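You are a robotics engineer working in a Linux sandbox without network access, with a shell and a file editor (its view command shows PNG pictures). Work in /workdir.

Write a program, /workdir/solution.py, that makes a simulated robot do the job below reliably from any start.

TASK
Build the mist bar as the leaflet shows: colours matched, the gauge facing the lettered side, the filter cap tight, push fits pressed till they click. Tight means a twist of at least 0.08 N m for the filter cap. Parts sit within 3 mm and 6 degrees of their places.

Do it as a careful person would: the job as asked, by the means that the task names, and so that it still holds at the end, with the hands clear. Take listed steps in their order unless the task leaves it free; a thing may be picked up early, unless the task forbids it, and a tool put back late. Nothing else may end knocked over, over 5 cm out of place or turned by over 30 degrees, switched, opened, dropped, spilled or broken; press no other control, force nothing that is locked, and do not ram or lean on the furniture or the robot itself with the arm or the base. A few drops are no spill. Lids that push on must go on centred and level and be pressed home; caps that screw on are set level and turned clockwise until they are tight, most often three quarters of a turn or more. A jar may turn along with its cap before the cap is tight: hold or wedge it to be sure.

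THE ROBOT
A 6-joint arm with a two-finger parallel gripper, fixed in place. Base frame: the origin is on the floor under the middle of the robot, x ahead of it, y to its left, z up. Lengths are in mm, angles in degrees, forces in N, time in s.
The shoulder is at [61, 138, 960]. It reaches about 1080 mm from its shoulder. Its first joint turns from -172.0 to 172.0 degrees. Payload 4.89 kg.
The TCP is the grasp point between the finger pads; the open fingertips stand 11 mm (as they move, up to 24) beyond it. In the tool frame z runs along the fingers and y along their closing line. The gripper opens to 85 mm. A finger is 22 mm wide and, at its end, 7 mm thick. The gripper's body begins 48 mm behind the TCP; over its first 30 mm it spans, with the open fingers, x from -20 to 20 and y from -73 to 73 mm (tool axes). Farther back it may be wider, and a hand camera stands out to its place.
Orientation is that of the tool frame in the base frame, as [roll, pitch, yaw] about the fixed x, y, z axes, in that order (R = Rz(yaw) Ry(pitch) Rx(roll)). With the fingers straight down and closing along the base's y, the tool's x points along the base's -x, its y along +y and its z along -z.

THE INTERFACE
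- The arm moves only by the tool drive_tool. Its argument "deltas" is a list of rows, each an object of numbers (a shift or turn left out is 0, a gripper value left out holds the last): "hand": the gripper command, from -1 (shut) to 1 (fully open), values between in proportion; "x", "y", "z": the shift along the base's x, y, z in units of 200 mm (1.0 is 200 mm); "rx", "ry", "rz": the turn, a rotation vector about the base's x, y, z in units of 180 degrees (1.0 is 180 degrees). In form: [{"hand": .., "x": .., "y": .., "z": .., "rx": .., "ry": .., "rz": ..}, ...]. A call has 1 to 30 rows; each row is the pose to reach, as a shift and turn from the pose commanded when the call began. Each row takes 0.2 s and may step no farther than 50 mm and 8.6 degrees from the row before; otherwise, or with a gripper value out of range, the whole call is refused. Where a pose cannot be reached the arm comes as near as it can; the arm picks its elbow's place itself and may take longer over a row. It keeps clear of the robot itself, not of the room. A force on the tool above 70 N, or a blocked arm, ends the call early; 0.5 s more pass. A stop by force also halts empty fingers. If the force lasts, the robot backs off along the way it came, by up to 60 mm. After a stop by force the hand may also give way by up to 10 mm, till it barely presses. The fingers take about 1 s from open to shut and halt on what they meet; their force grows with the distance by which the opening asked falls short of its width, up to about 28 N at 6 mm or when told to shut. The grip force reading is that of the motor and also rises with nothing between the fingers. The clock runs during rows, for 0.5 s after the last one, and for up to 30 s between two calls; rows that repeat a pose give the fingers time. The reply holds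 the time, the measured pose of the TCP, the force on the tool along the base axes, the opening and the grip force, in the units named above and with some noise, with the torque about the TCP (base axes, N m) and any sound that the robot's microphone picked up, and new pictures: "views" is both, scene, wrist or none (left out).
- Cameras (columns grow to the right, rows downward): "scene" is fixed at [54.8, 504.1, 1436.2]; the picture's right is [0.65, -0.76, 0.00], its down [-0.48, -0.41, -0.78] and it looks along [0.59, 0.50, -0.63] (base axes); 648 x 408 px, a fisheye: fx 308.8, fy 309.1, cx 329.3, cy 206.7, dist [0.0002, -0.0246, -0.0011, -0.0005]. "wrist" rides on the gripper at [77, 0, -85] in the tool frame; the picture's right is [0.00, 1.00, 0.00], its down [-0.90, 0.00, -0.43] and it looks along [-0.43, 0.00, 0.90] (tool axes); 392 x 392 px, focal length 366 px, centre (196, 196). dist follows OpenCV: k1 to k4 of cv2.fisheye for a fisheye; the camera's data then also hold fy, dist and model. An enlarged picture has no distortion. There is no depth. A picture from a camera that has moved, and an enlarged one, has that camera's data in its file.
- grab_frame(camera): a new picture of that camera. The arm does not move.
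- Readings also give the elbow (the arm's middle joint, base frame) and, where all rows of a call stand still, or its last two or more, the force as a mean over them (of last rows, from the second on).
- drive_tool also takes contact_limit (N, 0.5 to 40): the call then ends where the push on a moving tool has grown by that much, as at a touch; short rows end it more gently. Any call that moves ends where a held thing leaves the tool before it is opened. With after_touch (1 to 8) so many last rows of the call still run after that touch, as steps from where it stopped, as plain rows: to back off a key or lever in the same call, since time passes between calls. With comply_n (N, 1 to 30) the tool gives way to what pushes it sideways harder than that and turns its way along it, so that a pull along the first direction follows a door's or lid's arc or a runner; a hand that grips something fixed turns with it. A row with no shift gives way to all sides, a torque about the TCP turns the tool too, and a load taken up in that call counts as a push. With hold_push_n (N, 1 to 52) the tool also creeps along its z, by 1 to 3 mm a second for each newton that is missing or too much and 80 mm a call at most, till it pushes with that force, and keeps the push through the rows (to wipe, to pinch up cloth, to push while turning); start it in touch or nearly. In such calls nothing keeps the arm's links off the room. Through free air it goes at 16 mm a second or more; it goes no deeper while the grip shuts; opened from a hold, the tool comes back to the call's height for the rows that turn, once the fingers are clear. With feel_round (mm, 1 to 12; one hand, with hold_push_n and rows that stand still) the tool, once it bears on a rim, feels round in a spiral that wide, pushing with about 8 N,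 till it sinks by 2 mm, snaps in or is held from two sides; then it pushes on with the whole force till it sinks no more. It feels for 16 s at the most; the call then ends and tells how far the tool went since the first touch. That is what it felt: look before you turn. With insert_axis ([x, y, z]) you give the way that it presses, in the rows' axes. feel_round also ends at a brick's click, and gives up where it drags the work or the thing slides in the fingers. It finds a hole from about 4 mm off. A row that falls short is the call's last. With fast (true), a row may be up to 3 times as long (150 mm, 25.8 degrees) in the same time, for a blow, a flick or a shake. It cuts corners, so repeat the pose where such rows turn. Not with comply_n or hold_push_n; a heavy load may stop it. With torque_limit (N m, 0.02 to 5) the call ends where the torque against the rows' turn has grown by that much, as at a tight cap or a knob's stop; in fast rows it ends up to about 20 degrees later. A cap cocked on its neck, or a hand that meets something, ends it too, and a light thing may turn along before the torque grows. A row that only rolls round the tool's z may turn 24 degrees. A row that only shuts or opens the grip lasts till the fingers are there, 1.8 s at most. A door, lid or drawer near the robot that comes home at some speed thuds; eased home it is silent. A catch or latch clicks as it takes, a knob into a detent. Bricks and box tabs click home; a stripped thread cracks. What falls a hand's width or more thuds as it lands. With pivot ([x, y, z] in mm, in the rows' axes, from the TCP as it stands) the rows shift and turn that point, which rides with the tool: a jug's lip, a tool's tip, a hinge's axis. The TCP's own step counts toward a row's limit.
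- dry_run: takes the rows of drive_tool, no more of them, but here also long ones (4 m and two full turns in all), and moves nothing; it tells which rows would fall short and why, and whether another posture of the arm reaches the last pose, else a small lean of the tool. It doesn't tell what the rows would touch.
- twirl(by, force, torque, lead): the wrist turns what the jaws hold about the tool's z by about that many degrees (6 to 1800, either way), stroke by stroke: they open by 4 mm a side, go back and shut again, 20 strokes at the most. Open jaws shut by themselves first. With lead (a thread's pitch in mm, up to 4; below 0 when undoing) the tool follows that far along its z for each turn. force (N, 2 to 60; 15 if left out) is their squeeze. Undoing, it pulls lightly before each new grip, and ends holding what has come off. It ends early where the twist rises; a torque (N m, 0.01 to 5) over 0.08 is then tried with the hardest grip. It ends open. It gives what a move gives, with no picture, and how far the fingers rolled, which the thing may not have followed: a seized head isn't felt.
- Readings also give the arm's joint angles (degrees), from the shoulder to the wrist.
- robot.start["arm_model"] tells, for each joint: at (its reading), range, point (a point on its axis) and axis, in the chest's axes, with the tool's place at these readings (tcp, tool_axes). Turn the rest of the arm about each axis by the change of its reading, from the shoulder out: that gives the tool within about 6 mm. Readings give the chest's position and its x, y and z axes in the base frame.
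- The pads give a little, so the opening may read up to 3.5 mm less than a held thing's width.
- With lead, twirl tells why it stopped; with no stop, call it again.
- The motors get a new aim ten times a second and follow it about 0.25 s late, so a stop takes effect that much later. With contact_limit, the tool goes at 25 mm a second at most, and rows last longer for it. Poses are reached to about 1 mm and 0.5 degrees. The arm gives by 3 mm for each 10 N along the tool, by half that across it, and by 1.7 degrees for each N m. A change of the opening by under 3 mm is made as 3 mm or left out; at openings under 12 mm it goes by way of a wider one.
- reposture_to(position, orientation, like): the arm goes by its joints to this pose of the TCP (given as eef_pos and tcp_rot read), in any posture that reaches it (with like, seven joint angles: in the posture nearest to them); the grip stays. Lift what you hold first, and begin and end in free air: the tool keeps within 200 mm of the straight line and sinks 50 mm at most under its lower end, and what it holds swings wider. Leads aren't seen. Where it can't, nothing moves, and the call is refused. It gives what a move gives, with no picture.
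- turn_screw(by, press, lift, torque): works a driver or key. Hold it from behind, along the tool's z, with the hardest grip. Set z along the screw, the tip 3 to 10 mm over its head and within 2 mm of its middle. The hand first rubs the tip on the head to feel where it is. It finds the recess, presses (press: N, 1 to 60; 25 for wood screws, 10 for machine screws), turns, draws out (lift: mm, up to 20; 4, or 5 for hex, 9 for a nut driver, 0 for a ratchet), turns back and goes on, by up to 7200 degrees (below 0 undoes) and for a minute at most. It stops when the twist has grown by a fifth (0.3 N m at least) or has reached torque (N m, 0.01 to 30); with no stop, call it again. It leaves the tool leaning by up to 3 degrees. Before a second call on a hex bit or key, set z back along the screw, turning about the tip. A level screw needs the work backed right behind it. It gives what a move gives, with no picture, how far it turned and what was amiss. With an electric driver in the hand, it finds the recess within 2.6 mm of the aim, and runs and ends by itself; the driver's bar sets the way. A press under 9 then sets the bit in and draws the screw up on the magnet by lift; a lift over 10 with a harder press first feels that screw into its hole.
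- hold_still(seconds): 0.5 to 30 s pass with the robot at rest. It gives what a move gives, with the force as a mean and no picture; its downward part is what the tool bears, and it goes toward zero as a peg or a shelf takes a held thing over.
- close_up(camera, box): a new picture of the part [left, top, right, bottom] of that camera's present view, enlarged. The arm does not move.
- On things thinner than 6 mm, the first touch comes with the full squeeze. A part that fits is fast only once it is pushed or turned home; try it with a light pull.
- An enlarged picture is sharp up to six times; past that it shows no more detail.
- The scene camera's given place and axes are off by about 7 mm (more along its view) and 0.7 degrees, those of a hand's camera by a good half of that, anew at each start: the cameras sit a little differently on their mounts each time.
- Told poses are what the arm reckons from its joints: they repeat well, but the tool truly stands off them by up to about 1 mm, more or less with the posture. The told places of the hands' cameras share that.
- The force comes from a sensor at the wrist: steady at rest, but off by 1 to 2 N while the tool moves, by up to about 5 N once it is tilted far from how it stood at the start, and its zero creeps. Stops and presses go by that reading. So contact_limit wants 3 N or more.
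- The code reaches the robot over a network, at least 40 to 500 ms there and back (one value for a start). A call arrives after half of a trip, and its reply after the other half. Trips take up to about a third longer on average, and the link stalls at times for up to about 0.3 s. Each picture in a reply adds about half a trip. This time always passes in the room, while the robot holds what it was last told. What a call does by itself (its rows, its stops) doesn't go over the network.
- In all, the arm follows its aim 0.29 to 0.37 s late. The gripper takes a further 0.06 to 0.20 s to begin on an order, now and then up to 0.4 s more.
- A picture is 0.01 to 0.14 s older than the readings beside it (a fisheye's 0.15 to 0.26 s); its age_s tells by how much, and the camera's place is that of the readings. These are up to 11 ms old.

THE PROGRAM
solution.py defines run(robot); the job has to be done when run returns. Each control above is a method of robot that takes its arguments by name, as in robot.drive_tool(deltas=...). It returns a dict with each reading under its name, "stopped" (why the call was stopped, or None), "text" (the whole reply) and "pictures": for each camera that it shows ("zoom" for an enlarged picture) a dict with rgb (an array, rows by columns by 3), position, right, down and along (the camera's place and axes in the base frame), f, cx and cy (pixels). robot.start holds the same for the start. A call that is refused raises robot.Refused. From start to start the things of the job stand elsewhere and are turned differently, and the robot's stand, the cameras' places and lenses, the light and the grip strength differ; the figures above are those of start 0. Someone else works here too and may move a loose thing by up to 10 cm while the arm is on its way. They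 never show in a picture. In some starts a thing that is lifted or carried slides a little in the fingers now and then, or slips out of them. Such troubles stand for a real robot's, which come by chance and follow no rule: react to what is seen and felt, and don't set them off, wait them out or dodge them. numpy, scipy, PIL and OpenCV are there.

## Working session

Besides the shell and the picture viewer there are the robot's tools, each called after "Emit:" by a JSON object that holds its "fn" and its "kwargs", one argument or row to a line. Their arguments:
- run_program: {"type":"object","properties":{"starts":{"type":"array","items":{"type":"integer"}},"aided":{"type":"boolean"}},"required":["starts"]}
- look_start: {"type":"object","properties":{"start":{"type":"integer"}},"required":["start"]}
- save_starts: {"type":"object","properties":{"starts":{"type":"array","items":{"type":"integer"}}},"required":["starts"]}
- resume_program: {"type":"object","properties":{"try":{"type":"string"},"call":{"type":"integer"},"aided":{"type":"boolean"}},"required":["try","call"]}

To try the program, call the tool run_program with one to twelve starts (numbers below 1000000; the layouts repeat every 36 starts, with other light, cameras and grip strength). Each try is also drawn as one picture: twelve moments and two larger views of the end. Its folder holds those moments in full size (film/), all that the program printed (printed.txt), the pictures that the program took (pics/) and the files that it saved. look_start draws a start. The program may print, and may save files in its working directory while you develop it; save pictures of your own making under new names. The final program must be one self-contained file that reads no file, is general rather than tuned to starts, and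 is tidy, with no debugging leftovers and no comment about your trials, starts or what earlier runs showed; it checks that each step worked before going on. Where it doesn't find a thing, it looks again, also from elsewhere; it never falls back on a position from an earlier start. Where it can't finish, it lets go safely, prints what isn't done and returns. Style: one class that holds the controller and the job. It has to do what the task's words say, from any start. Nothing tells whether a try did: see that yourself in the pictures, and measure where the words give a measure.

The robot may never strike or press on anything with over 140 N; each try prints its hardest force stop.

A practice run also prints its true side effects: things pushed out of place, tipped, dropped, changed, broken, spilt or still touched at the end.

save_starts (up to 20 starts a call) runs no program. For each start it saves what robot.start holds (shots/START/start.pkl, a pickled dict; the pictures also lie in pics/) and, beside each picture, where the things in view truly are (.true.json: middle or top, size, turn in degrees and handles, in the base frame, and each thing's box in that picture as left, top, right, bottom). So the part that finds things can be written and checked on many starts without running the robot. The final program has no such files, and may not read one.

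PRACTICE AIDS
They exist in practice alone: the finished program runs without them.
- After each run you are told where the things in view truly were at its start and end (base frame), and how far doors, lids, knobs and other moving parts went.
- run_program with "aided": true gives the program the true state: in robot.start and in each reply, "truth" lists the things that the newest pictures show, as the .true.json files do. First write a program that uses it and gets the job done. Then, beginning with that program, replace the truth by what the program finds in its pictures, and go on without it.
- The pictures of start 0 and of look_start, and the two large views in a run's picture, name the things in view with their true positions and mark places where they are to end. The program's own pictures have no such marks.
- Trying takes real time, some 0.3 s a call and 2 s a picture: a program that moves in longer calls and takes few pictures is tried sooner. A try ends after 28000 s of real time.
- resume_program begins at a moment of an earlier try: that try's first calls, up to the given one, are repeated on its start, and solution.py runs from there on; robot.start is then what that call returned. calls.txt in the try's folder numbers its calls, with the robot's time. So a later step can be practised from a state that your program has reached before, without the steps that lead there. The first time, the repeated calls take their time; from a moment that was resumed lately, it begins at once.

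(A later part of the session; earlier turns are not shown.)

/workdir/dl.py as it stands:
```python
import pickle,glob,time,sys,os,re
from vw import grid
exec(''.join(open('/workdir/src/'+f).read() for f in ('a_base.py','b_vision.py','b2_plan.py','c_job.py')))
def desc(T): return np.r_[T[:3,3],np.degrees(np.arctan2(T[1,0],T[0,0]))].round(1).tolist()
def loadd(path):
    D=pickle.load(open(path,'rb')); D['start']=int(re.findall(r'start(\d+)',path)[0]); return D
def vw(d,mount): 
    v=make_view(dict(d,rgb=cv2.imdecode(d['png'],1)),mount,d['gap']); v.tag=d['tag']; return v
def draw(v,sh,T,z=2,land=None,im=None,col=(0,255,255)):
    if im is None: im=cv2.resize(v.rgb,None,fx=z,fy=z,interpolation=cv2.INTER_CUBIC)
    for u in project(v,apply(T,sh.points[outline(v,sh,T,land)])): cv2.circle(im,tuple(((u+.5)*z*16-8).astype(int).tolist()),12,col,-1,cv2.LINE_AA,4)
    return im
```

```bash
cd /workdir && sed -n 301,570p src/c_job.py
```

```text
    def tare(self):
        self.drive([self.tool()] * 3)
        self.zero = np.array(self.reply['contact_force'])

    def lower(self, goal, tries=1):
        """Goes down to the goal or to a touch, and tells how far above the goal it ended."""
        for _ in range(tries):
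            before = self.tool()[2, 3]
            if self.move(goal, 5, contact_limit=4) or not goal[2, 3] + 1 < self.tool()[2, 3] < before - 1.5:
                break
        return self.tool()[2, 3] - goal[2, 3]

    def holding(self):
        return self.reply['finger_gap'] > 4 and 'left the tool' not in (self.reply['stopped'] or '')

    def let_go(self, opening):
        """Opens the fingers and draws them up clear of the part.  Tells where the part was last."""
        thing, T = self.held.shape, self.tool() @ self.held.pose
        self.held = None
        self.set_opening(opening)
        self.move(self.clear_of(thing, T, self.tool(), 12), 12)
        return apply(T, thing.centre)

    def pick(self, part, plan, standard):
        """Checks from close above that the part is still there, grips it and lifts it, unless it is stuck."""
        T, self.opening = self.loose[part.name], plan.start.opening
        goal = plan.start.pose @ plan.grasp.pose
        self.travel(self.clear_of(part.shape, T, goal, 10))
        centre = apply(T, part.shape.centre)
        view = self.picture(centre, part.shape.radius + 15)
        del self.loose[part.name]
        found = fit([view], part.shape, T, (2, 2, 0.1, 0.1, 0.1, 5), (4, 3, 2, 1.5, 1, 0.7), self.land())
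        if found.quality < standard or length(apply(found.pose, part.shape.centre) - centre) > 6:
            return False
        goal = found.pose @ inverse(T) @ goal
        self.move(self.clear_of(part.shape, found.pose, goal, 8))
        short = self.lower(goal, 3)
        if self.reply['stopped']:
            self.move(raised(self.tool(), 1.0))
        self.held = Record(shape=part.shape, width=plan.grasp.width,
                           pose=inverse(self.tool()) @ goal @ inverse(plan.grasp.pose))
        if short < 2.5:
            self.set_opening(0)
            if -4.5 < self.reply['finger_gap'] - plan.grasp.width < 3:
                lifted = raised(self.tool(), 32)
                if any(self.holding() and self.move(lifted, 5, contact_limit=limit) for limit in (4, 7)):
                    return True
                if self.holding():
                    self.lower(goal)
                    self.loose[part.name] = found.pose
        self.let_go(plan.start.opening)
        return False

    def measure_held(self):
        """Corrects the part's pose in the fingers where it has slid or swung.  False if no pose fits the picture."""
        tool, thing, known = self.tool(), self.held.shape, self.held.pose
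        view = self.picture(apply(tool @ known, thing.centre), thing.radius + 14)
        view.camera = inverse(tool) @ view.camera
        pads = shift(z=fingertip(self.held.width) - 8)
        leeway, reaches = (1.5, 0.5, 1.5, 1, 3, 1), (4, 3, 2, 1.5, 1, 0.7, 0.5)
        fits = [fit([view], thing, known, (0.3, 0.5, 0.3, 1, 0.5, 1), reaches[3:]),
                fit([view], thing, known, leeway, reaches)]
        fits += [fit([view], thing, shift(x, 0, z) @ pads @ turn(y=swung) @ inverse(pads) @ known, leeway, reaches[2:])
                 for x, z, swung in SLIDES]
        merits = [found.quality - min(0.035 * length((found.pose - known)[:3, 3]), 0.13) for found in fits]
        if max(merits) > 0.4:
            self.held.pose = fits[np.argmax(merits)].pose
        return max(merits) > 0.4

    def aim(self, part, place, beyond):
        """Carries the part over its place on the manifold and measures both.  Gives the tool pose that joins them.

        The camera judges depth least well, so the aim can be set `beyond` the place by so much.
        """
        mouth = part.entry - part.short
        for _ in range(3):
            self.travel(raised(self.manifold @ place @ inverse(self.held.pose), mouth + 12))
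            if not (self.holding() and self.measure_held()):
                return None
            if not self.track_manifold([self.wide_view()]) and self.find_manifold():
                continue
            goal = self.manifold @ place @ inverse(self.held.pose)
            goal[:3, 3] += beyond * unit(np.cross(goal[:3, 1], UP))
            if not self.has_room(goal):
                return None
            if length(rotation_between(self.tool(), goal)) < 6 and length((self.tool() - goal)[:2, 3]) < 6:
                self.move(raised(goal, mouth + 3), 6)
                return goal if self.holding() else None
        return None

    def nudge(self, down):
        """One short step down, giving way to what pushes sideways."""
        side = np.clip(0.1 * self.force()[:2], -0.8, 0.8)
        self.drive([shift(*side, -down) @ self.tool()] * 3)

    def ease_in(self, goal, push):
        """Steps down till the goal is reached, the push is, or a click is heard.  Tells how far is left."""
        for _ in range(24):
            left = self.tool()[2, 3] - goal[2, 3]
            if self.clicked or left < 0.3 or self.force()[2] > push or not self.holding():
                break
            self.nudge(min(left + 0.3, 2.0))
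        return left

    def ease_off(self):
        for _ in range(6):
            if self.force()[2] > 3:
                self.nudge(-0.3 * self.force()[2])

    def insert(self, part, goal, press):
        """Feels the part into its seat, and with `press` pushes it till it clicks.  False if that fails."""
        self.tare()
        self.clicked, mouth = False, part.entry - part.short
        self.lower(goal)
        left = self.ease_in(goal, 8 if press else 6)
        if mouth / 2 < left < mouth + 4 and self.holding() and not self.clicked:
            self.drive([self.tool()] * 2, hold_push_n=10 if press else 6, feel_round=4, insert_axis=[0, 0, -1])
            left = self.ease_in(goal, 16 if press else 6)
        if press and left < mouth / 2:
            self.ease_in(raised(goal, -5), 34)
        self.ease_off()
        return self.clicked if press else left < 3

    def fit_in(self, part, plan):
        """Puts the held part into its place on the manifold.  If it won't go, it is drawn out and aimed anew."""
        place = inverse(self.manifold) @ plan.end.pose
        for beyond in (0, 1.3, -1.3):
            goal = self.aim(part, place, beyond)
            if goal is None:
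                break
            if self.insert(part, goal if plan.final else raised(goal, 2.5), plan.final and part.joint == 'push'):
                return True
            if not (self.holding() and self.move(raised(self.tool(), part.entry + 5), 5, contact_limit=8)):
                return self.holding()
        return False

    def lay_down(self, place, grasp):
        """Sets the held part down at a place on the bench.  False if it has slid or left the fingers on the way."""
        self.travel(raised(place @ grasp.pose, 25))
        if not (self.holding() and self.measure_held()):
            return False
        goal = place @ inverse(self.held.pose)
        goal = goal if self.has_room(goal) else place @ grasp.pose
        self.move(raised(goal, 18), 6)
        self.lower(raised(goal, -3), 2)
        return self.holding()

    def set_aside(self):
        """Lowers the held part onto a free place of the board, as flat as the hand allows."""
        land, thing = self.land(), self.held.shape
        spot = free_spots(land, self.tool()[:3, 3])[0]
        tools = np.array([turn(z=yaw) @ turn(y=lean) @ DOWN for yaw in range(0, 360, 30) for lean in range(-50, 51, 5)])
        centres = apply(tools @ self.held.pose, thing.centre[None])[:, 0]
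        heights = centres[:, 2] - apply(tools @ self.held.pose, thing.points[::5])[..., 2].min(1)
        tools[:, :3, 3] = spot + heights[:, None] * UP - centres
        hand = hand_points(min(self.held.width + 16, FULL_GAP))[::3]
        cramped = np.maximum(2 - np.minimum(headroom(land, 'near', tools, hand), arm_headroom(land, tools)), 0)
        cost = (heights + 3 * cramped + angle(tools[:, :3, 2], -UP) / 10 + 1000 * ~reachable(tools)
                + abs(np.nan_to_num(arm(tools)[0][:, 5])) / 60)
        goal = tools[cost.argmin()]
        self.travel(raised(goal, 35 + cramped[cost.argmin()]))
        if self.holding():
            self.lower(raised(goal, -15), 3)

    def tighten(self):
        """Takes the cap from straight above and turns it till the twist rises."""
        top = self.manifold @ shift(FILTER_X, 0, 13 + fingertip(36))
        tools = np.array([top @ turn(z=spin) @ DOWN for spin in range(0, 360, 15)])
        tools = tools[reachable(tools)]
        if not len(tools):
            return False
        goal, self.opening = tools[abs(arm(tools)[0][:, 5]).argmin()], 52.0
        self.travel(raised(goal, 35))
        tight = False
        if self.lower(goal, 3) < 3:
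            self.set_opening(0)
            tight = self.reply['finger_gap'] > 30 and any(
                'rose to the torque' in self.note(self.robot.twirl(by=720, force=20, torque=0.2, lead=2))['text']
                for _ in range(5))
        self.set_opening(56)
        self.move(raised(self.tool(), 40), 12)
        return tight

    def seen_at_seat(self, part, fast):
        """Looks whether the part is at its seat.  If it is there, but not fast or askew, it counts as loose."""
        self.loose.pop(part.name, None)
        views, thing = self.look_at_manifold(apply(part.seat, part.shape.centre)), part.shape
        seat, faced = self.manifold @ part.seat, thing is GAUGE
        starts = [raised(seat, z) @ turn(z=spin) for z in (0, 6) for spin in (range(-80, 90, 20) if faced else [0])]
        found = max((fit(views, thing, T, (1.5, 1.5, 3, 3, 3, 8), (4, 3, 2, 1.5, 1, 0.7), self.land()) for T in starts),
                    key=lambda found: found.quality)
        T = face_forward(found.pose, views, self.board) if faced else found.pose
        miss = apply(T, thing.centre) - apply(seat, thing.centre)
        if found.quality > 0.35 and length(miss[:2]) < 3 and miss[2] > -2.5:
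            if fast and length(miss) < 3 and not (faced and length(rotation_between(seat, T)) > 5):
                self.mounted.append(part.name)
            else:
                self.loose[part.name] = T
        return part.name in self.mounted

    # ------------------------------------------------------------ the job

    def secure(self):
        """Moves round parts that lie on the very edge of the board, from where they could roll off the bench."""
        for part in PARTS.values():
            T = self.loose.get(part.name)
            if T is not None and part.step < 360 and abs(T[2, 2]) < 0.2:
                last = apply(T, part.shape.centre)
                plan = -2 < (BOARD_HALF - abs(apply(inverse(self.board), last)[:2])).min() < 4 and self.plan(part, 0)
                if plan and self.pick(part, plan, 0.5):
                    self.set_aside()
                    last = self.let_go(plan.grasp.width + 16)
                if part.name not in self.loose:
                    self.search(part, last)

    def carry(self, part, plan):
        """Takes the held part to the plan's end, or else sets it aside.  Tells if it got there and where it is."""
        arrived = self.fit_in(part, plan) if plan.on_manifold else self.lay_down(plan.end.pose, plan.grasp)
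        if arrived and not plan.final:
            self.loose[part.name] = plan.end.pose
        elif not arrived and self.holding():
            self.set_aside()
        return arrived, self.let_go(plan.end.opening if arrived else plan.grasp.width + 16)

    def add(self, part):
        """Brings one part to its seat and makes it fast; after a mishap it looks for the part and tries again."""
        last, mishaps, self.clicked = None, 0, False
        for _ in range(14):
            lost = part.name not in self.loose
            if lost and not self.search(part, last):
                return False
            last, plan = apply(self.loose[part.name], part.shape.centre), self.plan(part, mishaps)
            if plan is None:
                del self.loose[part.name]
            if plan and self.pick(part, plan, 0.3 if lost else 0.5):
                placed, last = self.carry(part, plan)
                if placed and not plan.final:
                    continue
            else:
                placed = part.name in self.loose
            if length((last - apply(self.manifold, part.seat[:3, 3]))[:2]) < 40:
                fast = part.joint == 'drop' or placed and (self.tighten() if part.joint == 'screw' else self.clicked)
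                if self.seen_at_seat(part, fast):
                    return True
            mishaps += 1
        return False

    def withdraw(self):
        """Sets down what may still be held and takes the hand away from the work."""
        if self.held is not None:
            self.set_aside()
            self.let_go(self.held.width + 16)
        self.move(raised(self.tool(), 100))

    def build(self):
        try:
            if self.get_bearings():
                self.secure()
                all(self.add(part) for part in PARTS.values())
        except self.robot.Refused as refusal:
            print('The robot refused:', refusal)
        self.withdraw()
        left = [name for name in PARTS if name not in self.mounted]
        print('Not done: ' + ', '.join(left) if left else 'The mist bar is built.')


def run(robot):
    MistBarBuilder(robot).build()
```

```bash
cd /workdir && cat src/b2_plan.py; cat src/dev_log.py; cat src/dev_fault.py
```

```text
# ---------------------------------------------------------------- choosing grasps

def raised(T, height):
    return shift(z=height) @ T


def in_batches(function, poses):
    return np.concatenate([function(poses[k:k + 100]) for k in range(0, len(poses), 100)] + [np.zeros(0)])


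def lookalikes(part, T):
    """The poses in which the part looks as it does at T; a round part's begin with its y level."""
    first = np.degrees(np.arctan2(T[2, 1], T[2, 0])) if part.step < 45 else 0
    flips = [np.eye(4)] + [end_over_end(part.shape)] * part.reversible
    return np.array([T @ turn(z=first + spin) @ flip for spin in range(0, 360, part.step) for flip in flips])


def pinches(part, T):
    """Grasps from above in any direction: good enough to take the part out of a tight or a far place."""
    thing, heading, grasps = part.shape, np.degrees(np.arctan2(T[1, 2], T[0, 2])), []
    for along, yaw, lean in product((-0.35, 0, 0.35), range(0, 360, 15), (-40, -20, 0, 20, 40)):
        anchor = apply(T, thing.centre + along * thing.radius * UP)
        frame = inverse(T) @ shift(*anchor) @ turn(z=heading + yaw) @ turn(y=lean) @ DOWN
        points = apply(inverse(frame), thing.skin[::3])
        for side, depth in product((-8, -5, 0, 5, 8), (3, 5.5)):
            inside = np.minimum(PAD_HALF_WIDTH - abs(points[:, 0] - side), depth - points[:, 2])
            under, inside = points[inside > 0], inside[inside > 0]
            if len(under) < 20:
                continue
            low, high = under[:, 1].min(), under[:, 1].max()
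            touches = [under[:, 1] < low + 0.4, under[:, 1] > high - 0.4]
            hold = min(inside[touch].max() for touch in touches)
            a, b = (under[touch].mean(0) for touch in touches)
            askew, width = length((a - b)[::2]) / (high - low), round(high - low)
            if hold > 2.4 and askew < 0.45 and 14 < width < FULL_GAP - 7:
                grasps.append(Record(pose=frame @ shift(side, (low + high) / 2, depth - fingertip(width)), width=width,
                                     cost=2 + 6 / hold + 6 * askew, rough=True))
    return grasps


def hand_cost(tools, width, without, within):
    """What it costs to open and shut the hand at these poses (inf where it can't), and how wide to open it.

    The terrain is given without the part and with it.
    """
    q = np.nan_to_num(arm(tools)[0])
    tilt, skew = angle(tools[:, :3, 2], -UP), abs(angle(tools[:, :3, 1], UP) - 90)
    cost = (tilt / 45) ** 2 + skew / 12 + (q[:, 5] / 150) ** 4 + np.maximum(25 - q[:, 2], 0) / 15
    free = np.flatnonzero((tilt < 72) & (skew < 33) & reachable(tools) & reachable(raised(tools, 55)))
    free = free[arm_headroom(without, tools[free]) > 0]
    shut = hand_points(width)
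    for points in (shut[::41], shut[::7], shut):
        free = free[in_batches(lambda T: headroom(without, 'near', T, points), tools[free]) > 1]
    best, opening = np.full(len(tools), np.inf), np.zeros(len(tools))
    for slack, surcharge in ((16, 0), (9, 1.0)):
        gap = min(width + slack, FULL_GAP)
        hand = hand_points(gap)
        room = in_batches(lambda T: headroom(within, 'near', T, hand), tools[free])
        index, room = free[room > 1], room[room > 1]
        margin = in_batches(lambda T: headroom(without, 'wide', T, hand), tools[index])
        total = cost[index] + surcharge + np.maximum(4 - room, 0) / 3 + np.clip(1 - margin, 0, 2.5)
        better = total < best[index]
        best[index[better]], opening[index[better]] = total[better], gap
        free = free[best[free] > cost[free] + 1.0]
    return best, opening


def holds(part, grasps, T, board, things):
    """For each grasp, the best way to use it on the part at T: its cost, the part's pose and the opening."""
    without, within = terrain(board, things), terrain(board, things + [(part.shape, T)])
    poses, widths = lookalikes(part, T), np.array([grasp.width for grasp in grasps])
    tools = poses @ np.array([grasp.pose for grasp in grasps])[:, None]
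    cost, opening = np.zeros((2,) + tools.shape[:2])
    for width in set(widths):
        group = widths == width
        results = hand_cost(tools[group].reshape(-1, 4, 4), width, without, within)
        cost[group], opening[group] = (result.reshape(-1, len(poses)) for result in results)
    best = cost.argmin(1)
    return Record(cost=cost.min(1), poses=poses[best], openings=opening[np.arange(len(best)), best])


def free_spots(land, near):
    """Two open places on the board, within easy reach and not far from a point."""
    grid = plane_grid(land.board, *BOARD_HALF, 4)
    clear = np.pad(land.wide[cells(land.board, grid)] < land.board[2, 3] + 1, 1)
    room = 4 * cv2.distanceTransform(clear.astype(np.uint8), cv2.DIST_L2, 3)[1:-1, 1:-1]
    merit = np.minimum(room, 65) - abs(length(grid - SHOULDER) - 680) / 12 - length(grid - near) / 40
    merit[room < 38] -= 100
    first = grid.reshape(-1, 3)[merit.argmax()]
    merit[length(grid - first) < 150] = -np.inf
    return [first, grid.reshape(-1, 3)[merit.argmax()]]


def resting_poses(part, spot):
    """The ways in which the part can be laid down at the spot."""
    lying = [turn(z=azimuth(spot) + bearing) @ turn(x=side) for bearing in range(0, 360, 45)
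             for side in ((90, -90) if part.step == 360 else (90,))]
    poses = [T @ shift(*-part.shape.centre) for T in lying + [np.eye(4)] * part.stands]
    return [shift(*spot - apply(T, part.shape.points)[:, 2].min() * UP) @ T for T in poses]


def next_hop(costs, grasp_costs):
    """From the first stop, the next stop and the grasp on the cheapest way to the last one, and that way's cost."""
    hops = costs[:, None] + costs + grasp_costs
    fares = hops.min(2) + 4
    rest = np.append(fares[:-1, -1], 0)
    for _ in range(2):
        rest = np.minimum(rest, (fares + rest).min(1))
    stop = 1 + (fares[0] + rest)[1:].argmin()
    return stop, hops[0, stop].argmin(), fares[0, stop] + rest[stop]


def plan_move(part, T, seat, board, things, sockets, jitter):
    """The next move of a part on its way from T to its seat: a grasp, and where to put the part with it.

    On the way it may be laid on the board; the gauge may also stand loose in its port or in an empty socket.
    """
    def upright(places, first=0):
        return [place @ turn(z=spin) for place in places for spin in range(first, 360, 30) if part.shape is GAUGE]

    def cheapest(grasps, halts):
        stops = [T, *halts, goal]
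        options = [holds(part, grasps, stop, board, things) for stop in stops]
        grasp_costs = np.array([grasp.cost for grasp in grasps]) + jitter(len(grasps))
        costs = np.array([option.cost for option in options])
        seated = [length((stop - seat)[:2, 3]) < 3 for stop in stops]
        costs[np.ix_(seated, [grasp.rough for grasp in grasps])] = np.inf
        stop, k, cost = next_hop(costs, grasp_costs)
        start, end = (Record(pose=o.poses[k], opening=o.openings[k]) for o in (options[0], options[stop]))
        return Record(grasp=grasps[k], start=start, end=end, cost=cost, final=stop == len(stops) - 1,
                      on_manifold=seated[stop], useful=np.isfinite(costs).any(0))

    goal, in_port = raised(seat, part.short), upright([raised(seat, 1)], 30)
    plan = cheapest(part.grasps, [])
    if plan.cost > 13 and in_port:
        plan = cheapest(part.grasps, in_port)
    if plan.cost > 13:
        rough = pinches(part, T)
        costs = holds(part, rough, T, board, things).cost + [grasp.cost for grasp in rough]
        grasps = list(compress(part.grasps, plan.useful)) + [rough[k] for k in np.argsort(costs)[:120]]
        near, other = (resting_poses(part, spot) + in_port for spot in free_spots(terrain(board, things), T[:3, 3]))
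        for halts, enough in ((near, 13 if plan.final else 20), (other, 20), (near + upright(sockets), 40)):
            if plan.cost > enough:
                plan = min(plan, cheapest(grasps, halts), key=lambda option: option.cost)
    return plan if np.isfinite(plan.cost) else None


import pickle, time, traceback, sys
LOG=open('log.txt','w'); FITS=[]; B=[None]; PICS=[]; HELD=[]
def log(*a): print('%6.1f'%B[0].reply['clock'],*a,file=LOG,flush=True)
def r1(v,n=1): return np.round(np.asarray(v,float),n).tolist()
def desc(T): return r1(np.r_[T[:3,3],np.degrees(np.arctan2(T[1,0],T[0,0])),angle(T[:3,2],UP)])
def shapename(s):
    return next((n for n,p in PARTS.items() if p.shape is s),None) or next(n for n,v in globals().items() if v is s)
_mv=make_view
def make_view(picture,mount,gap):
    v=_mv(picture,mount,gap); d={k:x for k,x in picture.items() if k!='rgb'}; d['png']=cv2.imencode('.png',np.asarray(picture['rgb']))[1]; d['gap']=gap; d['tag']=B[0].reply['clock']; d['mount']=mount
    v.id=len(PICS); PICS.append(d); return v
_fit=fit
def fit(views,thing,start,leeway,reaches,land=None,mount=None):
    f=_fit(views,thing,start,leeway,reaches,land,mount); fr=sys._getframe(1); who=fr.f_code.co_name
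    while who.startswith('<'): fr=fr.f_back; who=fr.f_code.co_name
    if who=='measure_held': HELD.append((f,start))
    if who!='recognise' and not (who=='measure_held' and len(HELD)>1):
        FITS.append(dict(who=who,ids=[v.id for v in views],cams=[v.camera.copy() for v in views],masks=[cv2.imencode('.png',v.fingers)[1] for v in views],thing=shapename(thing),start=start,pose=f.pose,q=f.quality,leeway=leeway,reaches=reaches,clock=B[0].reply['clock'],things=[(shapename(s),T) for s,T in B[0].things()] if land is not None else None,board=B[0].board))
        log('  fit#%d'%(len(FITS)-1),who,shapename(thing),'q%.2f'%f.quality,'shown %d'%f.shown,'d',r1(apply(f.pose,thing.centre)-apply(start,thing.centre)),'rot',r1(rotation_between(start,f.pose)))
    return f
_rec=recognise
def recognise(views,part,point,bench,land,things):
    f=_rec(views,part,point,bench,land,things)
    log('  rec',part.name,'q%.2f c%.2f m%d'%(f.quality,f.cover,f.merit),r1(apply(f.pose,part.shape.centre)),'tilt %d'%angle(f.pose[:3,2],UP),'pics',[v.id for v in views]); return f
class Spy:
    def __init__(s,r): s.r=r; s.start=r.start; s.Refused=r.Refused; s.n=0
    def __getattr__(s,n):
        def call(**k):
            s.n+=1; reply=getattr(s.r,n)(**k); t=reply['text']
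            odd=[l for l in t.splitlines() if l.startswith(('heard','stopped')) or 'out of reach' in l or 'felt' in l or 'rolled' in l]
            if odd or 'feel_round' in k: log('    call',s.n,n,'|'.join(odd)[:300] if 'feel_round' not in k else t[-400:].replace('\n','|'),'F',r1(reply['contact_force']),'gap',reply['finger_gap'])
            return reply
        return call
def wrap(name,show=lambda s,a,r:r):
    f=getattr(MistBarBuilder,name)
    def g(s,*a,**k):
        r=f(s,*a,**k)
        try: log('[%d]'%s.robot.n,name,*[x.name for x in a if hasattr(x,'name')],show(s,a,r))
        except Exception as e: log(name,'logerr',e)
        return r
    setattr(MistBarBuilder,name,g)
def showplan(s,a,p):
    if p is None: return None
    tl=[angle((e.pose@p.grasp.pose)[:3,2],-UP) for e in (p.start,p.end)]
    return 'tilt %d>%d w%.0f cost%.1f/%.1f open %d,%d %s'%(*tl,p.grasp.width,p.grasp.cost,p.cost,p.start.opening,p.end.opening,'final' if p.final else 'port' if p.on_manifold else 'halt %s'%desc(p.end.pose))
STATES={}
def snap(s,a,r):
    STATES[s.robot.n]={k:(dict(v) if isinstance(v,dict) else list(v) if isinstance(v,list) else v) for k,v in vars(s).items() if k in('opening','mount','board','bench','manifold','loose','mounted','sockets')}
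    dump(); return r
def dump(): pickle.dump(dict(pics=PICS,fits=FITS,states=STATES),open('data.pkl','wb'))
for n in ('find_bench','search','pick','tighten','seen_at_seat','find_manifold','insert','fit_in','lay_down'): wrap(n)
wrap('add',snap); wrap('get_bearings',lambda s,a,r:(snap(s,a,r),[p.name for p in s.missing()]))
wrap('calibrate',lambda s,a,r:(r,desc(s.manifold),r1(s.mount[:3,3]),r1(rotation_between(np.eye(4),s.mount),2)))
wrap('plan',showplan); wrap('lower',lambda s,a,r:(r1(r),'F',r1(s.force()),'gap',s.reply['finger_gap']))
wrap('nudge',lambda s,a,r:('z',r1(s.reply['eef_pos']),'F',r1(s.force())))
wrap('ease_in',lambda s,a,r:r1(r)); wrap('carry',lambda s,a,r:(r[0],'left at',r1(apply(inverse(s.manifold),r[1]))))
wrap('has_room'); wrap('set_aside',lambda s,a,r:r1(s.reply['eef_pos'])+r1(s.reply['tcp_rot'])); wrap('secure',snap)
def showheld(s,a,r):
    K=HELD[0][1]; T=s.held.pose; q=[round(f.quality,2) for f,_ in HELD]; FITS[-1]['pose']=T; k=[i for i,(f,_) in enumerate(HELD) if f.pose is T]; HELD.clear()
    return r,'#%d'%(len(FITS)-1),'q0 %.2f'%q[0],'best',k,[q[i] for i in k] or max(q),'tip',r1((T-K)[:3,3]),'rot',r1(rotation_between(K,T))
wrap('measure_held',showheld); wrap('carry',snap)
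def run(robot):
    b=B[0]=MistBarBuilder(Spy(robot)); t0=time.process_time()
    try:
        if RESUME:
            b.robot.start=dict(robot.start,pictures={'wrist':dict(f=RESUME[2],cx=196,cy=196,rgb=np.zeros((392,392,3)))})
            vars(b).update(pickle.load(open(RESUME[0],'rb'))['states'][RESUME[1]]); b.robot.n=RESUME[1]
            b.get_bearings=lambda:True; _add=b.add; b.add=lambda p: p.name in b.mounted or _add(p)
        b.build()
    except Exception: traceback.print_exc(); log(traceback.format_exc())
    log('end cpu %.0f'%(time.process_time()-t0)); dump()
RESUME=None

FAULTS={(592,446):('filter cartridge','drop',(-98,0)),(521,494):('filter cap','drop',(0,0)),(583,423):('valve wheel','drop',(50,0)),
 (644,439):('red riser','drop',(0,0)),(627,459):('gauge','drop',(45,0)),(705,495):('yellow riser','loose',0),(715,558):('valve wheel','loose',0),
 (509,546):('filter cap','half',0),(635,537):('blue riser','drop',(50,-34)),(672,396):('gauge','askew',0)}
def run(robot):
    b=B[0]=MistBarBuilder(Spy(robot))
    try:
        assert b.get_bearings()
        name,kind,arg=FAULTS[min(FAULTS,key=lambda k:length(np.array(k)-apply(b.manifold,np.array([-5.5,0,0]))[:2]))]; part=PARTS[name]; log('FAULT',name,kind,arg)
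        fi=b.fit_in; ti=b.tighten
        def fit_in(p,plan):
            if not plan.final: return fi(p,plan)
            b.fit_in=fi
            if kind=='drop':
                T=b.manifold@shift(arg[0]-p.seat[0,3],arg[1],0)@inverse(b.manifold)@plan.end.pose
                T=raised(T,b.manifold[2,3]+4-apply(T,p.shape.points)[:,2].min()); G=T@inverse(b.held.pose)
                b.travel(raised(G,30)); b.lower(G); b.set_opening(plan.grasp.width+16); b.reply=dict(b.reply,stopped='left the tool'); log('DROPPED'); return False
            if kind=='loose':
                G=b.aim(p,inverse(b.manifold)@plan.end.pose,0); b.insert(p,raised(G,3),False); b.set_opening(plan.grasp.width+16); b.reply=dict(b.reply,stopped='left the tool'); log('LOOSE'); return False
            if kind=='askew':
                plan.end.pose=plan.end.pose@turn(z=25); return fi(p,plan)
            return fi(p,plan)
        b.fit_in=fit_in
        if kind=='half':
            def tighten():
                b.tighten=ti; r=b.robot; tw=r.__getattr__('twirl'); n=[0]
                def twirl(**k):
                    n[0]+=1; return tw(**dict(k,by=500)) if n[0]==1 else b.reply
                r.twirl=twirl; out=ti(); del r.twirl; log('HALF',out); return out
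            b.tighten=tighten
        print(name,kind,b.add(part),'t%d'%b.reply['clock']); b.withdraw()
    except Exception: traceback.print_exc(); log(traceback.format_exc())
    log('end cpu 0'); dump()
```

```bash
cd /workdir && cat lg.sh; sh lg.sh 023_start2016 DROPPED | cut -c1-200 | head -120
```

```text
# lg.sh RUN FROMPATTERN [TO] : compact log
sed -n "/$2/,/${3:-ZZZZ}/p" runs/$1/log.txt | grep -v 'nudge\|force on the tool changed\|has_room True\|fit#[0-9]* measure_held' | tr -d ",'" | sed 's/np.float64//g; s/np\.//g; s/ \+/ /g; s/-0\.0\b/0/g; s/\b0\.0\b/0/g; s/\[[^]]*\]|moment.*\(the tool went[^|]*\).*/FEEL \1/; s/MANIFOLD_TOP //; s/shown /s/' | cut -c1-140
 300.9 DROPPED
 303.9 [99] carry filter cartridge (False left at [-97.8 -0.2 25.9])
 303.9 [99] carry filter cartridge (False array([525.93802824 509.64046622 796.00951281]))
 314.7 fit#4 track_manifold q0.75 s871 d [0 -0.1 -0.1] rot [0 0 0]
 314.7 fit#5 seen_at_seat filter cartridge q0.33 s93 d [-0.3 -0.2 -5.7] rot [-0.7 1.3 -1.1]
 314.7 fit#6 seen_at_seat filter cartridge q0.24 s170 d [-0.6 0.9 6.6] rot [-2.9 -0.3 1.7]
 314.7 [103] seen_at_seat filter cartridge False
 375.6 rec filter cartridge q0.47 c0.90 m974 [514.9 499.8 770.5] tilt 85 pics [54 55]
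 375.6 rec filter cap q0.23 c0.77 m973 [517.6 502.6 789.2] tilt 54 pics [54 55]
 375.6 rec gauge q0.22 c0.69 m910 [525.8 495.7 766.6] tilt 67 pics [54 55]
 390.8 rec filter cartridge q0.56 c0.78 m1142 [514.8 500.0 771.0] tilt 88 pics [56 57]
 390.8 rec filter cap q0.14 c0.84 m815 [506.0 499.0 761.3] tilt 14 pics [56 57]
 390.8 rec gauge q0.23 c0.68 m969 [508.5 508.0 763.2] tilt 64 pics [56 57]
 406.4 rec filter cartridge q0.34 c0.95 m844 [698.6 346.6 770.7] tilt 96 pics [58 59]
 406.4 rec filter cap q0.23 c0.91 m1099 [692.2 358.5 776.0] tilt 121 pics [58 59]
 406.4 rec gauge q0.25 c0.77 m942 [702.6 359.6 756.5] tilt 51 pics [58 59]
 424.6 rec filter cartridge q0.28 c0.99 m639 [688.3 353.4 764.7] tilt 116 pics [60 61]
 424.6 rec filter cap q0.24 c0.96 m1020 [693.4 353.8 769.7] tilt 66 pics [60 61]
 424.6 rec gauge q0.28 c0.72 m1051 [679.7 354.4 763.0] tilt 49 pics [60 61]
 444.4 rec filter cartridge q0.16 c0.95 m681 [594.9 440.0 773.4] tilt 117 pics [62 63]
 444.4 rec filter cap q0.17 c0.80 m870 [582.1 429.5 762.7] tilt 78 pics [62 63]
 444.4 rec gauge q0.19 c0.73 m1035 [594.9 427.2 760.7] tilt 87 pics [62 63]
 458.2 rec filter cartridge q0.13 c0.98 m521 [647.3 365.6 792.2] tilt 111 pics [64 65]
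 458.2 rec filter cap q0.28 c0.72 m936 [652.7 363.7 799.0] tilt 95 pics [64 65]
 458.2 rec gauge q0.21 c0.69 m737 [656.0 368.8 781.7] tilt 10 pics [64 65]
 475.1 rec filter cartridge q0.44 c0.56 m559 [520.6 519.3 758.6] tilt 96 pics [66 67]
 475.1 rec filter cap q0.38 c0.63 m228 [527.7 512.8 748.1] tilt 37 pics [66 67]
 475.1 rec gauge q0.69 c0.48 m1185 [532.6 515.8 751.6] tilt 70 pics [66 67]
 494.4 rec filter cartridge q0.37 c0.92 m1118 [537.8 478.6 778.0] tilt 83 pics [68 69]
 494.4 rec filter cap q0.15 c0.84 m1034 [515.9 496.6 769.9] tilt 61 pics [68 69]
 494.4 rec gauge q0.18 c0.93 m1021 [514.8 499.4 765.7] tilt 11 pics [68 69]
 509.4 rec filter cartridge q0.18 c0.86 m590 [568.2 477.9 763.3] tilt 52 pics [70 71]
 509.4 rec filter cap q0.14 c0.63 m695 [572.0 488.2 766.1] tilt 73 pics [70 71]
 509.4 rec gauge q0.32 c0.68 m1004 [567.4 481.7 768.4] tilt 29 pics [70 71]
 532.7 rec filter cartridge q0.22 c0.98 m567 [635.6 405.4 769.3] tilt 74 pics [72 73]
 532.7 rec filter cap q0.47 c0.69 m966 [626.1 406.7 752.8] tilt 90 pics [72 73]
 532.7 rec gauge q0.19 c0.55 m712 [631.8 411.4 772.5] tilt 97 pics [72 73]
 552.8 rec filter cartridge q0.14 c0.93 m622 [636.1 424.1 767.5] tilt 89 pics [74 75]
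 552.8 rec filter cap q0.20 c0.66 m809 [610.0 451.2 764.6] tilt 72 pics [74 75]
 552.8 rec gauge q0.21 c0.80 m910 [607.4 448.1 767.8] tilt 77 pics [74 75]
 629.8 [207] search filter cartridge False
 629.8 [207] add filter cartridge False
 629.8 call 208 drive_tool out of reach approached as far as the arm can: row 5 (row 5: joint 3 at its end (1 is at the shoulder); short by 
 632.4 end cpu 0
```

```bash
cd /workdir && cat fv.py | head -40; python fv.py 300 023_start2016:p42,p43,p44,p52,p53,p54,p55,p56,p57,p66,p67,p68 2>&1 | tail -3; sh lg.sh 023_start2018 DROPPED | cut -c1-200 | head -60;  sh lg.sh 023_start2025 DROPPED | cut -c1-200 | head -60
```

```text
# fv.py RUN:fit,fit ... : draw logged fits
exec(open('/workdir/dl.py').read())
def shp(n): return PARTS[n].shape if n in PARTS else globals()[n]
def loadrun(r): return pickle.load(open(glob.glob('runs/%s*/data.pkl'%r if '_' in r else 'runs/*_start%s/data.pkl'%r)[-1],'rb'))
def pv(D,i): d=D['pics'][i]; return vw(d,d['mount'])
def fviews(D,f):
    V=[]
    for i,c,m in zip(f['ids'],f['cams'],f['masks']):
        v=pv(D,i); v.camera=c; v.fingers=cv2.imdecode(m,0); V.append(v)
    return V
def fland(f): return None if f['things'] is None else terrain(f['board'],[(shp(n),T) for n,T in f['things']])
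if __name__=='__main__':
    ims=[];lab=[]
    for a in sys.argv[2:]:
        r,ks=a.split(':'); D=loadrun(r)
        for k in ks.split(','):
            if k[0]=='p': ims.append(cv2.resize(pv(D,int(k[1:])).rgb,None,fx=2,fy=2)); lab.append(r[-3:]+' '+k); continue
            f=D['fits'][int(k)]
            for v in fviews(D,f): ims.append(draw(v,shp(f['thing']),f['pose'],2,fland(f))); lab.append('%s #%s %s q%.2f'%(r[-3:],k,f['who'],f['q']))
    size=int(sys.argv[1]); grid(ims,cols=min(len(ims),1800//size),size=size,labels=lab)
 333.9 DROPPED
 337.3 [101] carry filter cap (False left at [-0.2 0.4 19.5])
 337.3 [101] carry filter cap (False array([525.30953376 491.92392475 789.57007028]))
 352.4 rec filter cartridge q0.27 c0.00 m0 [216.0 476.0 744.7] tilt 5 pics [42 43]
 352.4 rec filter cap q0.16 c0.00 m0 [212.0 473.9 735.8] tilt 5 pics [42 43]
 352.4 rec gauge q0.20 c0.00 m0 [210.5 471.2 756.4] tilt 8 pics [42 43]
 367.6 rec filter cartridge q0.24 c0.00 m0 [234.5 474.9 734.0] tilt 13 pics [44 45]
 367.6 rec filter cap q0.15 c-0.73 m0 [235.4 469.3 724.7] tilt 150 pics [44 45]
 367.6 rec gauge q0.21 c0.00 m0 [232.9 470.4 748.5] tilt 14 pics [44 45]
 439.8 rec filter cartridge q0.50 c0.97 m975 [638.8 421.3 739.2] tilt 89 pics [56 57]
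 439.8 rec filter cap q0.40 c0.75 m1156 [608.0 394.6 754.5] tilt 85 pics [56 57]
 439.8 rec gauge q0.38 c0.55 m996 [610.4 406.2 761.9] tilt 57 pics [56 57]
 459.3 rec filter cartridge q0.18 c0.94 m577 [518.0 489.0 802.8] tilt 92 pics [58 59]
 459.3 rec filter cap q0.26 c0.87 m1061 [517.3 495.0 800.0] tilt 94 pics [58 59]
 459.3 rec gauge q0.22 c0.77 m1037 [523.3 486.7 794.4] tilt 57 pics [58 59]
 479.5 rec filter cartridge q0.42 c0.98 m852 [602.7 392.6 771.0] tilt 90 pics [60 61]
 479.5 rec filter cap q0.20 c0.84 m912 [603.1 392.5 787.4] tilt 109 pics [60 61]
 479.5 rec gauge q0.35 c0.91 m902 [610.9 384.8 762.0] tilt 44 pics [60 61]
 497.5 rec filter cartridge q0.20 c0.99 m714 [454.0 559.9 768.6] tilt 62 pics [62 63]
 497.5 rec filter cap q0.14 c0.82 m976 [445.4 545.8 775.6] tilt 71 pics [62 63]
 497.5 rec gauge q0.18 c0.80 m1143 [454.2 545.4 765.8] tilt 90 pics [62 63]
 518.2 rec filter cartridge q0.20 c0.99 m787 [490.5 524.2 771.2] tilt 82 pics [64 65]
 518.2 rec filter cap q0.33 c0.70 m1192 [483.9 522.0 768.3] tilt 81 pics [64 65]
 518.2 rec gauge q0.25 c0.74 m1141 [478.6 531.8 771.8] tilt 128 pics [64 65]
 534.0 rec filter cartridge q0.25 c0.96 m645 [513.8 487.0 790.0] tilt 176 pics [66 67]
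 534.0 rec filter cap q0.19 c0.82 m1064 [519.8 489.5 781.5] tilt 176 pics [66 67]
 534.0 rec gauge q0.25 c0.68 m1103 [529.2 480.9 774.9] tilt 71 pics [66 67]
 549.5 rec filter cartridge q0.16 c0.92 m640 [563.2 460.7 775.0] tilt 73 pics [68 69]
 549.5 rec filter cap q0.00 c0.72 m59 [547.8 462.3 741.0] tilt 70 pics [68 69]
 549.5 rec gauge q0.32 c0.51 m947 [547.3 469.4 758.4] tilt 51 pics [68 69]
 569.4 rec filter cartridge q0.34 c0.96 m599 [575.7 474.1 757.6] tilt 88 pics [70 71]
 569.4 rec filter cap q0.13 c0.73 m538 [600.9 430.6 753.5] tilt 32 pics [70 71]
 569.4 rec gauge q0.17 c0.49 m567 [595.5 433.2 770.2] tilt 76 pics [70 71]
 590.0 rec filter cartridge q0.26 c0.91 m755 [462.2 567.9 760.4] tilt 103 pics [72 73]
 590.0 rec filter cap q0.12 c0.65 m689 [465.6 570.8 760.4] tilt 34 pics [72 73]
 590.0 rec gauge q0.26 c0.47 m780 [456.0 577.7 754.7] tilt 102 pics [72 73]
 611.7 rec filter cartridge q0.34 c0.95 m797 [457.9 567.8 778.3] tilt 33 pics [74 75]
 611.7 rec filter cap q0.27 c0.61 m918 [454.7 568.9 767.2] tilt 123 pics [74 75]
 611.7 rec gauge q0.39 c0.50 m1023 [451.6 570.9 764.8] tilt 113 pics [74 75]
 627.0 rec filter cartridge q0.53 c0.91 m762 [441.4 548.9 752.3] tilt 60 pics [76 77]
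 627.0 rec filter cap q0.18 c0.82 m632 [447.5 551.6 758.2] tilt 69 pics [76 77]
 627.0 rec gauge q0.22 c0.75 m856 [456.6 550.9 768.8] tilt 79 pics [76 77]
 702.8 rec filter cartridge q0.41 c0.00 m0 [507.3 513.3 753.9] tilt 2 pics [88 89]
 702.8 rec filter cap q0.00 c0.00 m0 [520.2 488.1 733.5] tilt 0 pics [88 89]
 702.8 rec gauge q0.17 c0.00 m0 [512.2 491.8 775.6] tilt 20 pics [88 89]
 742.1 [219] search filter cap False
 742.1 [219] add filter cap False
 745.3 end cpu 0
 356.6 DROPPED
 360.1 [107] carry red riser (False left at [0 0.2 29.8])
 360.1 [107] carry red riser (False array([639.8659879 442.9897228 800.0752854]))
 374.7 fit#4 track_manifold q0.81 s1275 d [-0.3 -0.3 -0.2] rot [0 0 0]
 374.7 fit#5 seen_at_seat red riser q0.12 s286 d [-0.1 -0.8 4.9] rot [1.0 -8.7 -0.6]
 374.7 fit#6 seen_at_seat red riser q0.12 s287 d [-0.1 -0.9 -0.9] rot [0.6 -8.9 -0.1]
 374.7 [112] seen_at_seat red riser False
 440.2 rec red riser q0.26 c0.49 m2 [1192.8 252.2 775.8] tilt 6 pics [54 55]
 440.2 rec red nozzle q0.30 c0.56 m3 [1197.4 261.5 773.1] tilt 99 pics [54 55]
 457.8 rec red riser q0.22 c0.00 m0 [1167.6 240.6 746.8] tilt 7 pics [56 57]
 457.8 rec red nozzle q0.32 c0.64 m1 [1158.2 241.9 730.2] tilt 89 pics [56 57]
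 493.9 rec red riser q0.32 c0.14 m91 [655.6 437.4 764.0] tilt 60 pics [60 61]
 493.9 rec red nozzle q0.33 c0.59 m357 [660.9 429.6 770.0] tilt 115 pics [60 61]
 563.1 rec red riser q0.18 c0.00 m0 [1157.4 248.5 774.5] tilt 6 pics [72 73]
 563.1 rec red nozzle q0.20 c0.00 m0 [1165.4 250.5 782.9] tilt 10 pics [72 73]
 624.6 rec red riser q0.25 c0.49 m1 [1207.1 319.5 754.6] tilt 81 pics [80 81]
 624.6 rec red nozzle q0.41 c0.33 m1 [1230.6 319.6 727.5] tilt 14 pics [80 81]
 624.6 [194] search red riser False
 624.6 [194] add red riser False
 631.3 end cpu 0
```

View /workdir/tmp/a.png

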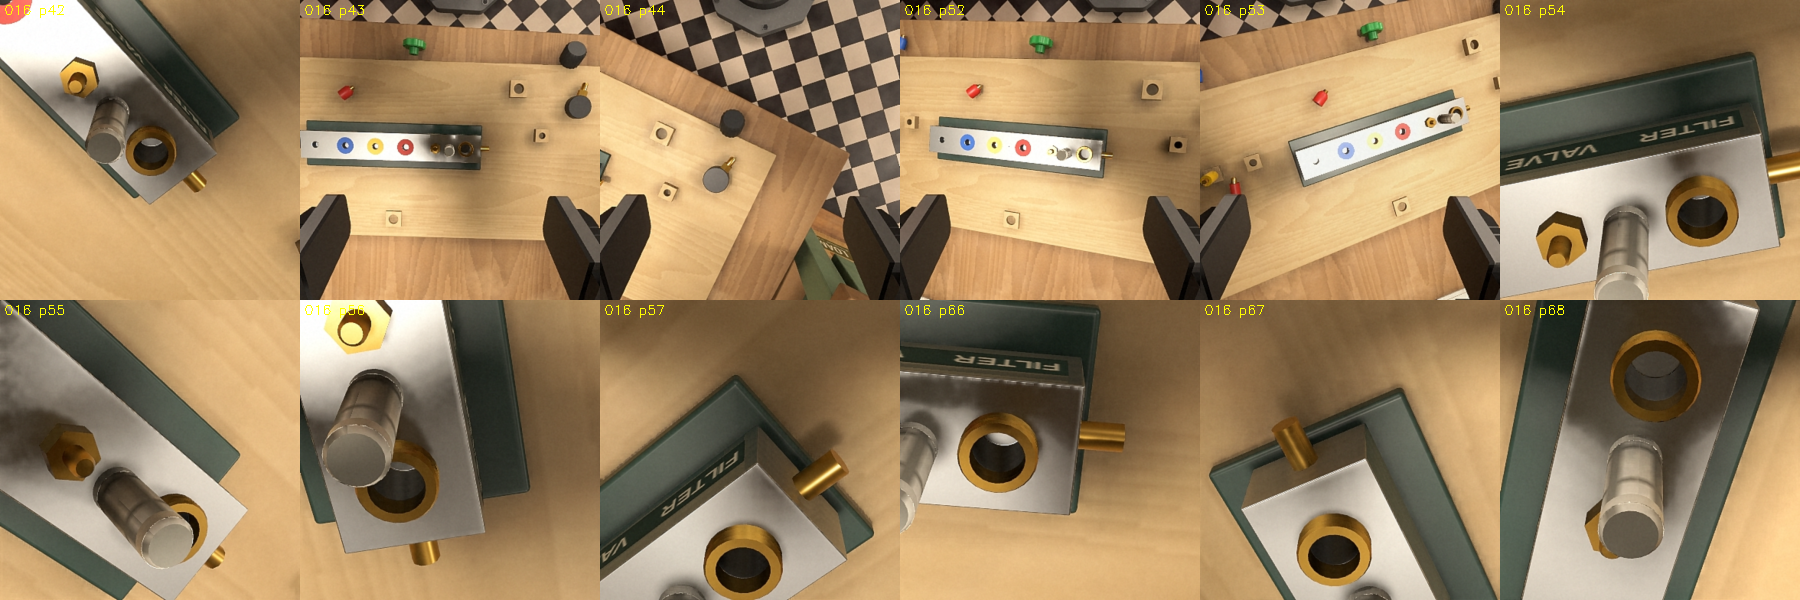

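```bash
cd /workdir && for r in runs/015_* runs/019_* runs/020_* runs/021_*; do grep -H -A6 "left the tool" $r/log.txt | grep "left the tool\|left at" | sed 's#runs/##; s#/log.txt##' | cut -c1-200; done | head -60; cat st.py
```

```text
015_start181: 556.4     call 186 drive_tool stopped in row 23: the held thing left the tool; the commanded pose is now the measured one F [-1.2, -0.4, 0.8] gap 0.0
015_start181- 565.5 [188] carry red riser (False, 'left at', [-25.1, 0.2, 37.9])
015_start186: 981.7     call 335 drive_tool stopped in row 6: the held thing left the tool; the commanded pose is now the measured one F [1.0, -0.3, 1.0] gap 0.0
015_start186- 987.7 [337] carry blue nozzle (False, 'left at', [321.7, -54.4, 82.3])
015_start190: 298.1     call 96 drive_tool stopped in row 11: the held thing left the tool; the commanded pose is now the measured one F [-0.7, 0.2, -0.4] gap 0.0
015_start190- 304.8 [98] carry filter cartridge (False, 'left at', [-171.2, -87.3, 48.5])
015_start190: 614.2     call 193 drive_tool stopped in row 15: the held thing left the tool; the commanded pose is now the measured one F [0.1, 0.0, -0.3] gap 0.0
015_start190- 621.2 [195] carry red riser (False, 'left at', [231.4, -55.0, 1.6])
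015_start210: 705.9     call 209 drive_tool stopped in row 11: the held thing left the tool; the commanded pose is now the measured one F [0.5, -0.3, 0.4] gap 0.0
015_start210- 713.4 [211] carry yellow riser (False, 'left at', [30.6, -48.7, 51.3])
019_start227: 277.3     call 96 drive_tool stopped in row 7: the held thing left the tool; the commanded pose is now the measured one F [-0.1, 0.1, 0.2] gap 0.0
019_start227- 283.0 [98] carry filter cartridge (False, 'left at', [-255.4, -31.9, 49.1])
019_start229:1341.8     call 465 drive_tool stopped in row 7: the held thing left the tool; the commanded pose is now the measured one F [-0.6, 1.3, 1.1] gap 5.6
019_start232: 715.3     call 262 drive_tool stopped in row 7: the held thing left the tool; the commanded pose is now the measured one F [1.7, -0.2, -1.3] gap 0.0
019_start232- 720.6 [264] carry red nozzle (False, 'left at', [355.7, -39.3, 89.6])
020_start242: 563.3     call 186 drive_tool stopped in row 16: the held thing left the tool; the commanded pose is now the measured one F [1.4, 0.7, 1.1] gap 0.0
020_start242- 570.7 [188] carry red riser (False, 'left at', [126.0, 14.9, 42.4])
020_start243: 545.7     call 174 drive_tool stopped in row 9: the held thing left the tool; the commanded pose is now the measured one F [1.1, -1.4, -0.1] gap 0.0
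020_start243- 551.5 [176] carry red riser (False, 'left at', [196.8, 16.9, 40.9])
020_start243: 596.2     call 190 drive_tool stopped in row 5: the held thing left the tool; the commanded pose is now the measured one F [0.6, -0.6, -1.2] gap 0.0
020_start243- 601.3 [192] carry red riser (False, 'left at', [169.9, 5.0, 24.3])
021_start251: 932.8     call 356 drive_tool stopped in row 7: the held thing left the tool; the commanded pose is now the measured one F [-2.1, 0.6, -0.2] gap 0.0
021_start277: 945.6     call 341 drive_tool stopped in row 6: the held thing left the tool; the commanded pose is now the measured one F [-0.2, -0.3, 0.1] gap 27.6
# st.py RUNPREFIX : statistics of a batch
import sys,glob,re,numpy as np,collections
Q=collections.defaultdict(list); SN=collections.defaultdict(list)
for f in sorted(glob.glob('runs/%s_*/log.txt'%sys.argv[1])):
    L=open(f).read().splitlines(); ev=[]; t=None; part=None; fmax=0; cnt=collections.Counter()
    for l in L:
        w=l.split()
        m=re.search(r'\] plan (.*?) (tilt|None)',l)
        if m: part=m.group(1); tl=l.split('tilt ')[-1].split(' cost')[0]; cnt['plan']+=1; sp=part.split()[0][0]+part.split()[-1][:3]
        m=re.search(r'fit#(\d+) (\w+) .* q([\d.]+) shown (\d+) d (\[.*?\]) rot (\[.*?\])',l)
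        if m:
            k,who,q,d,r=int(m.group(1)),m.group(2),float(m.group(3)),np.array(eval(m.group(5))),np.array(eval(m.group(6)))
            if who=='measure_held' and w[0]==t: continue
            t=w[0]; Q[who].append(q)
            if who=='pick' and q<0.7: ev.append('pick#%d %s q%.2f'%(k,sp,q))
        m=re.search(r"measure_held \((\w+|np.\w+), '#(\d+)', 'q0 ([\d.]+)', 'best', (\[.*?\]), (.*?), 'tip', (\[.*?\]), 'rot', (\[.*?\])",l)
        if m:
            tip,rot=np.array(eval(m[6])),np.array(eval(m[7]))
            if 'False' in m[1] or np.linalg.norm(tip)>2.5: ev.append('held#%s %s %s q%s>%s d%.1f r%.0f%s'%(m[2],sp,tl,m[3],re.sub('np.float64|[\\[\\]()]','',m[5]),np.linalg.norm(tip),abs(rot).max(),' DOUBT'*('False' in m[1])))
        if '] set_aside' in l: ev.append(w[0]+' ASIDE '+sp)
        if 'nudge' in l: fmax=max(fmax,eval(l.split("'F', ")[1][:-1])[2])
        if '] insert' in l: SN[part.split()[-1]].append(round(fmax)); fmax=0
        if 'went since' in l: ev.append('feel '+sp)
        if 'left the tool' in l: ev.append('SLIP@%s %s'%(w[0],sp))
        if 'thud' in l: ev.append('thud@'+w[0])
        if 'out of reach' in l: ev.append('reach@'+w[0])
        if re.search(r'\] (search|find_manifold|has_room False)',l) or re.search(r'\] (insert|pick|lay_down|tighten|seen_at_seat).* False',l): ev.append(w[0]+' '+w[2]+' '+w[-1])
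    print(f[9:17].strip('/'),L[-1].split()[0],L[-1].split()[-1],'plans',cnt['plan'],'|','; '.join(ev[:int(sys.argv[2]) if len(sys.argv)>2 else 12]))
for k,v in Q.items(): print(k,np.percentile(v,[0,5,15,50,95]).round(2))
for k,v in SN.items(): print(k,sorted(v))
```

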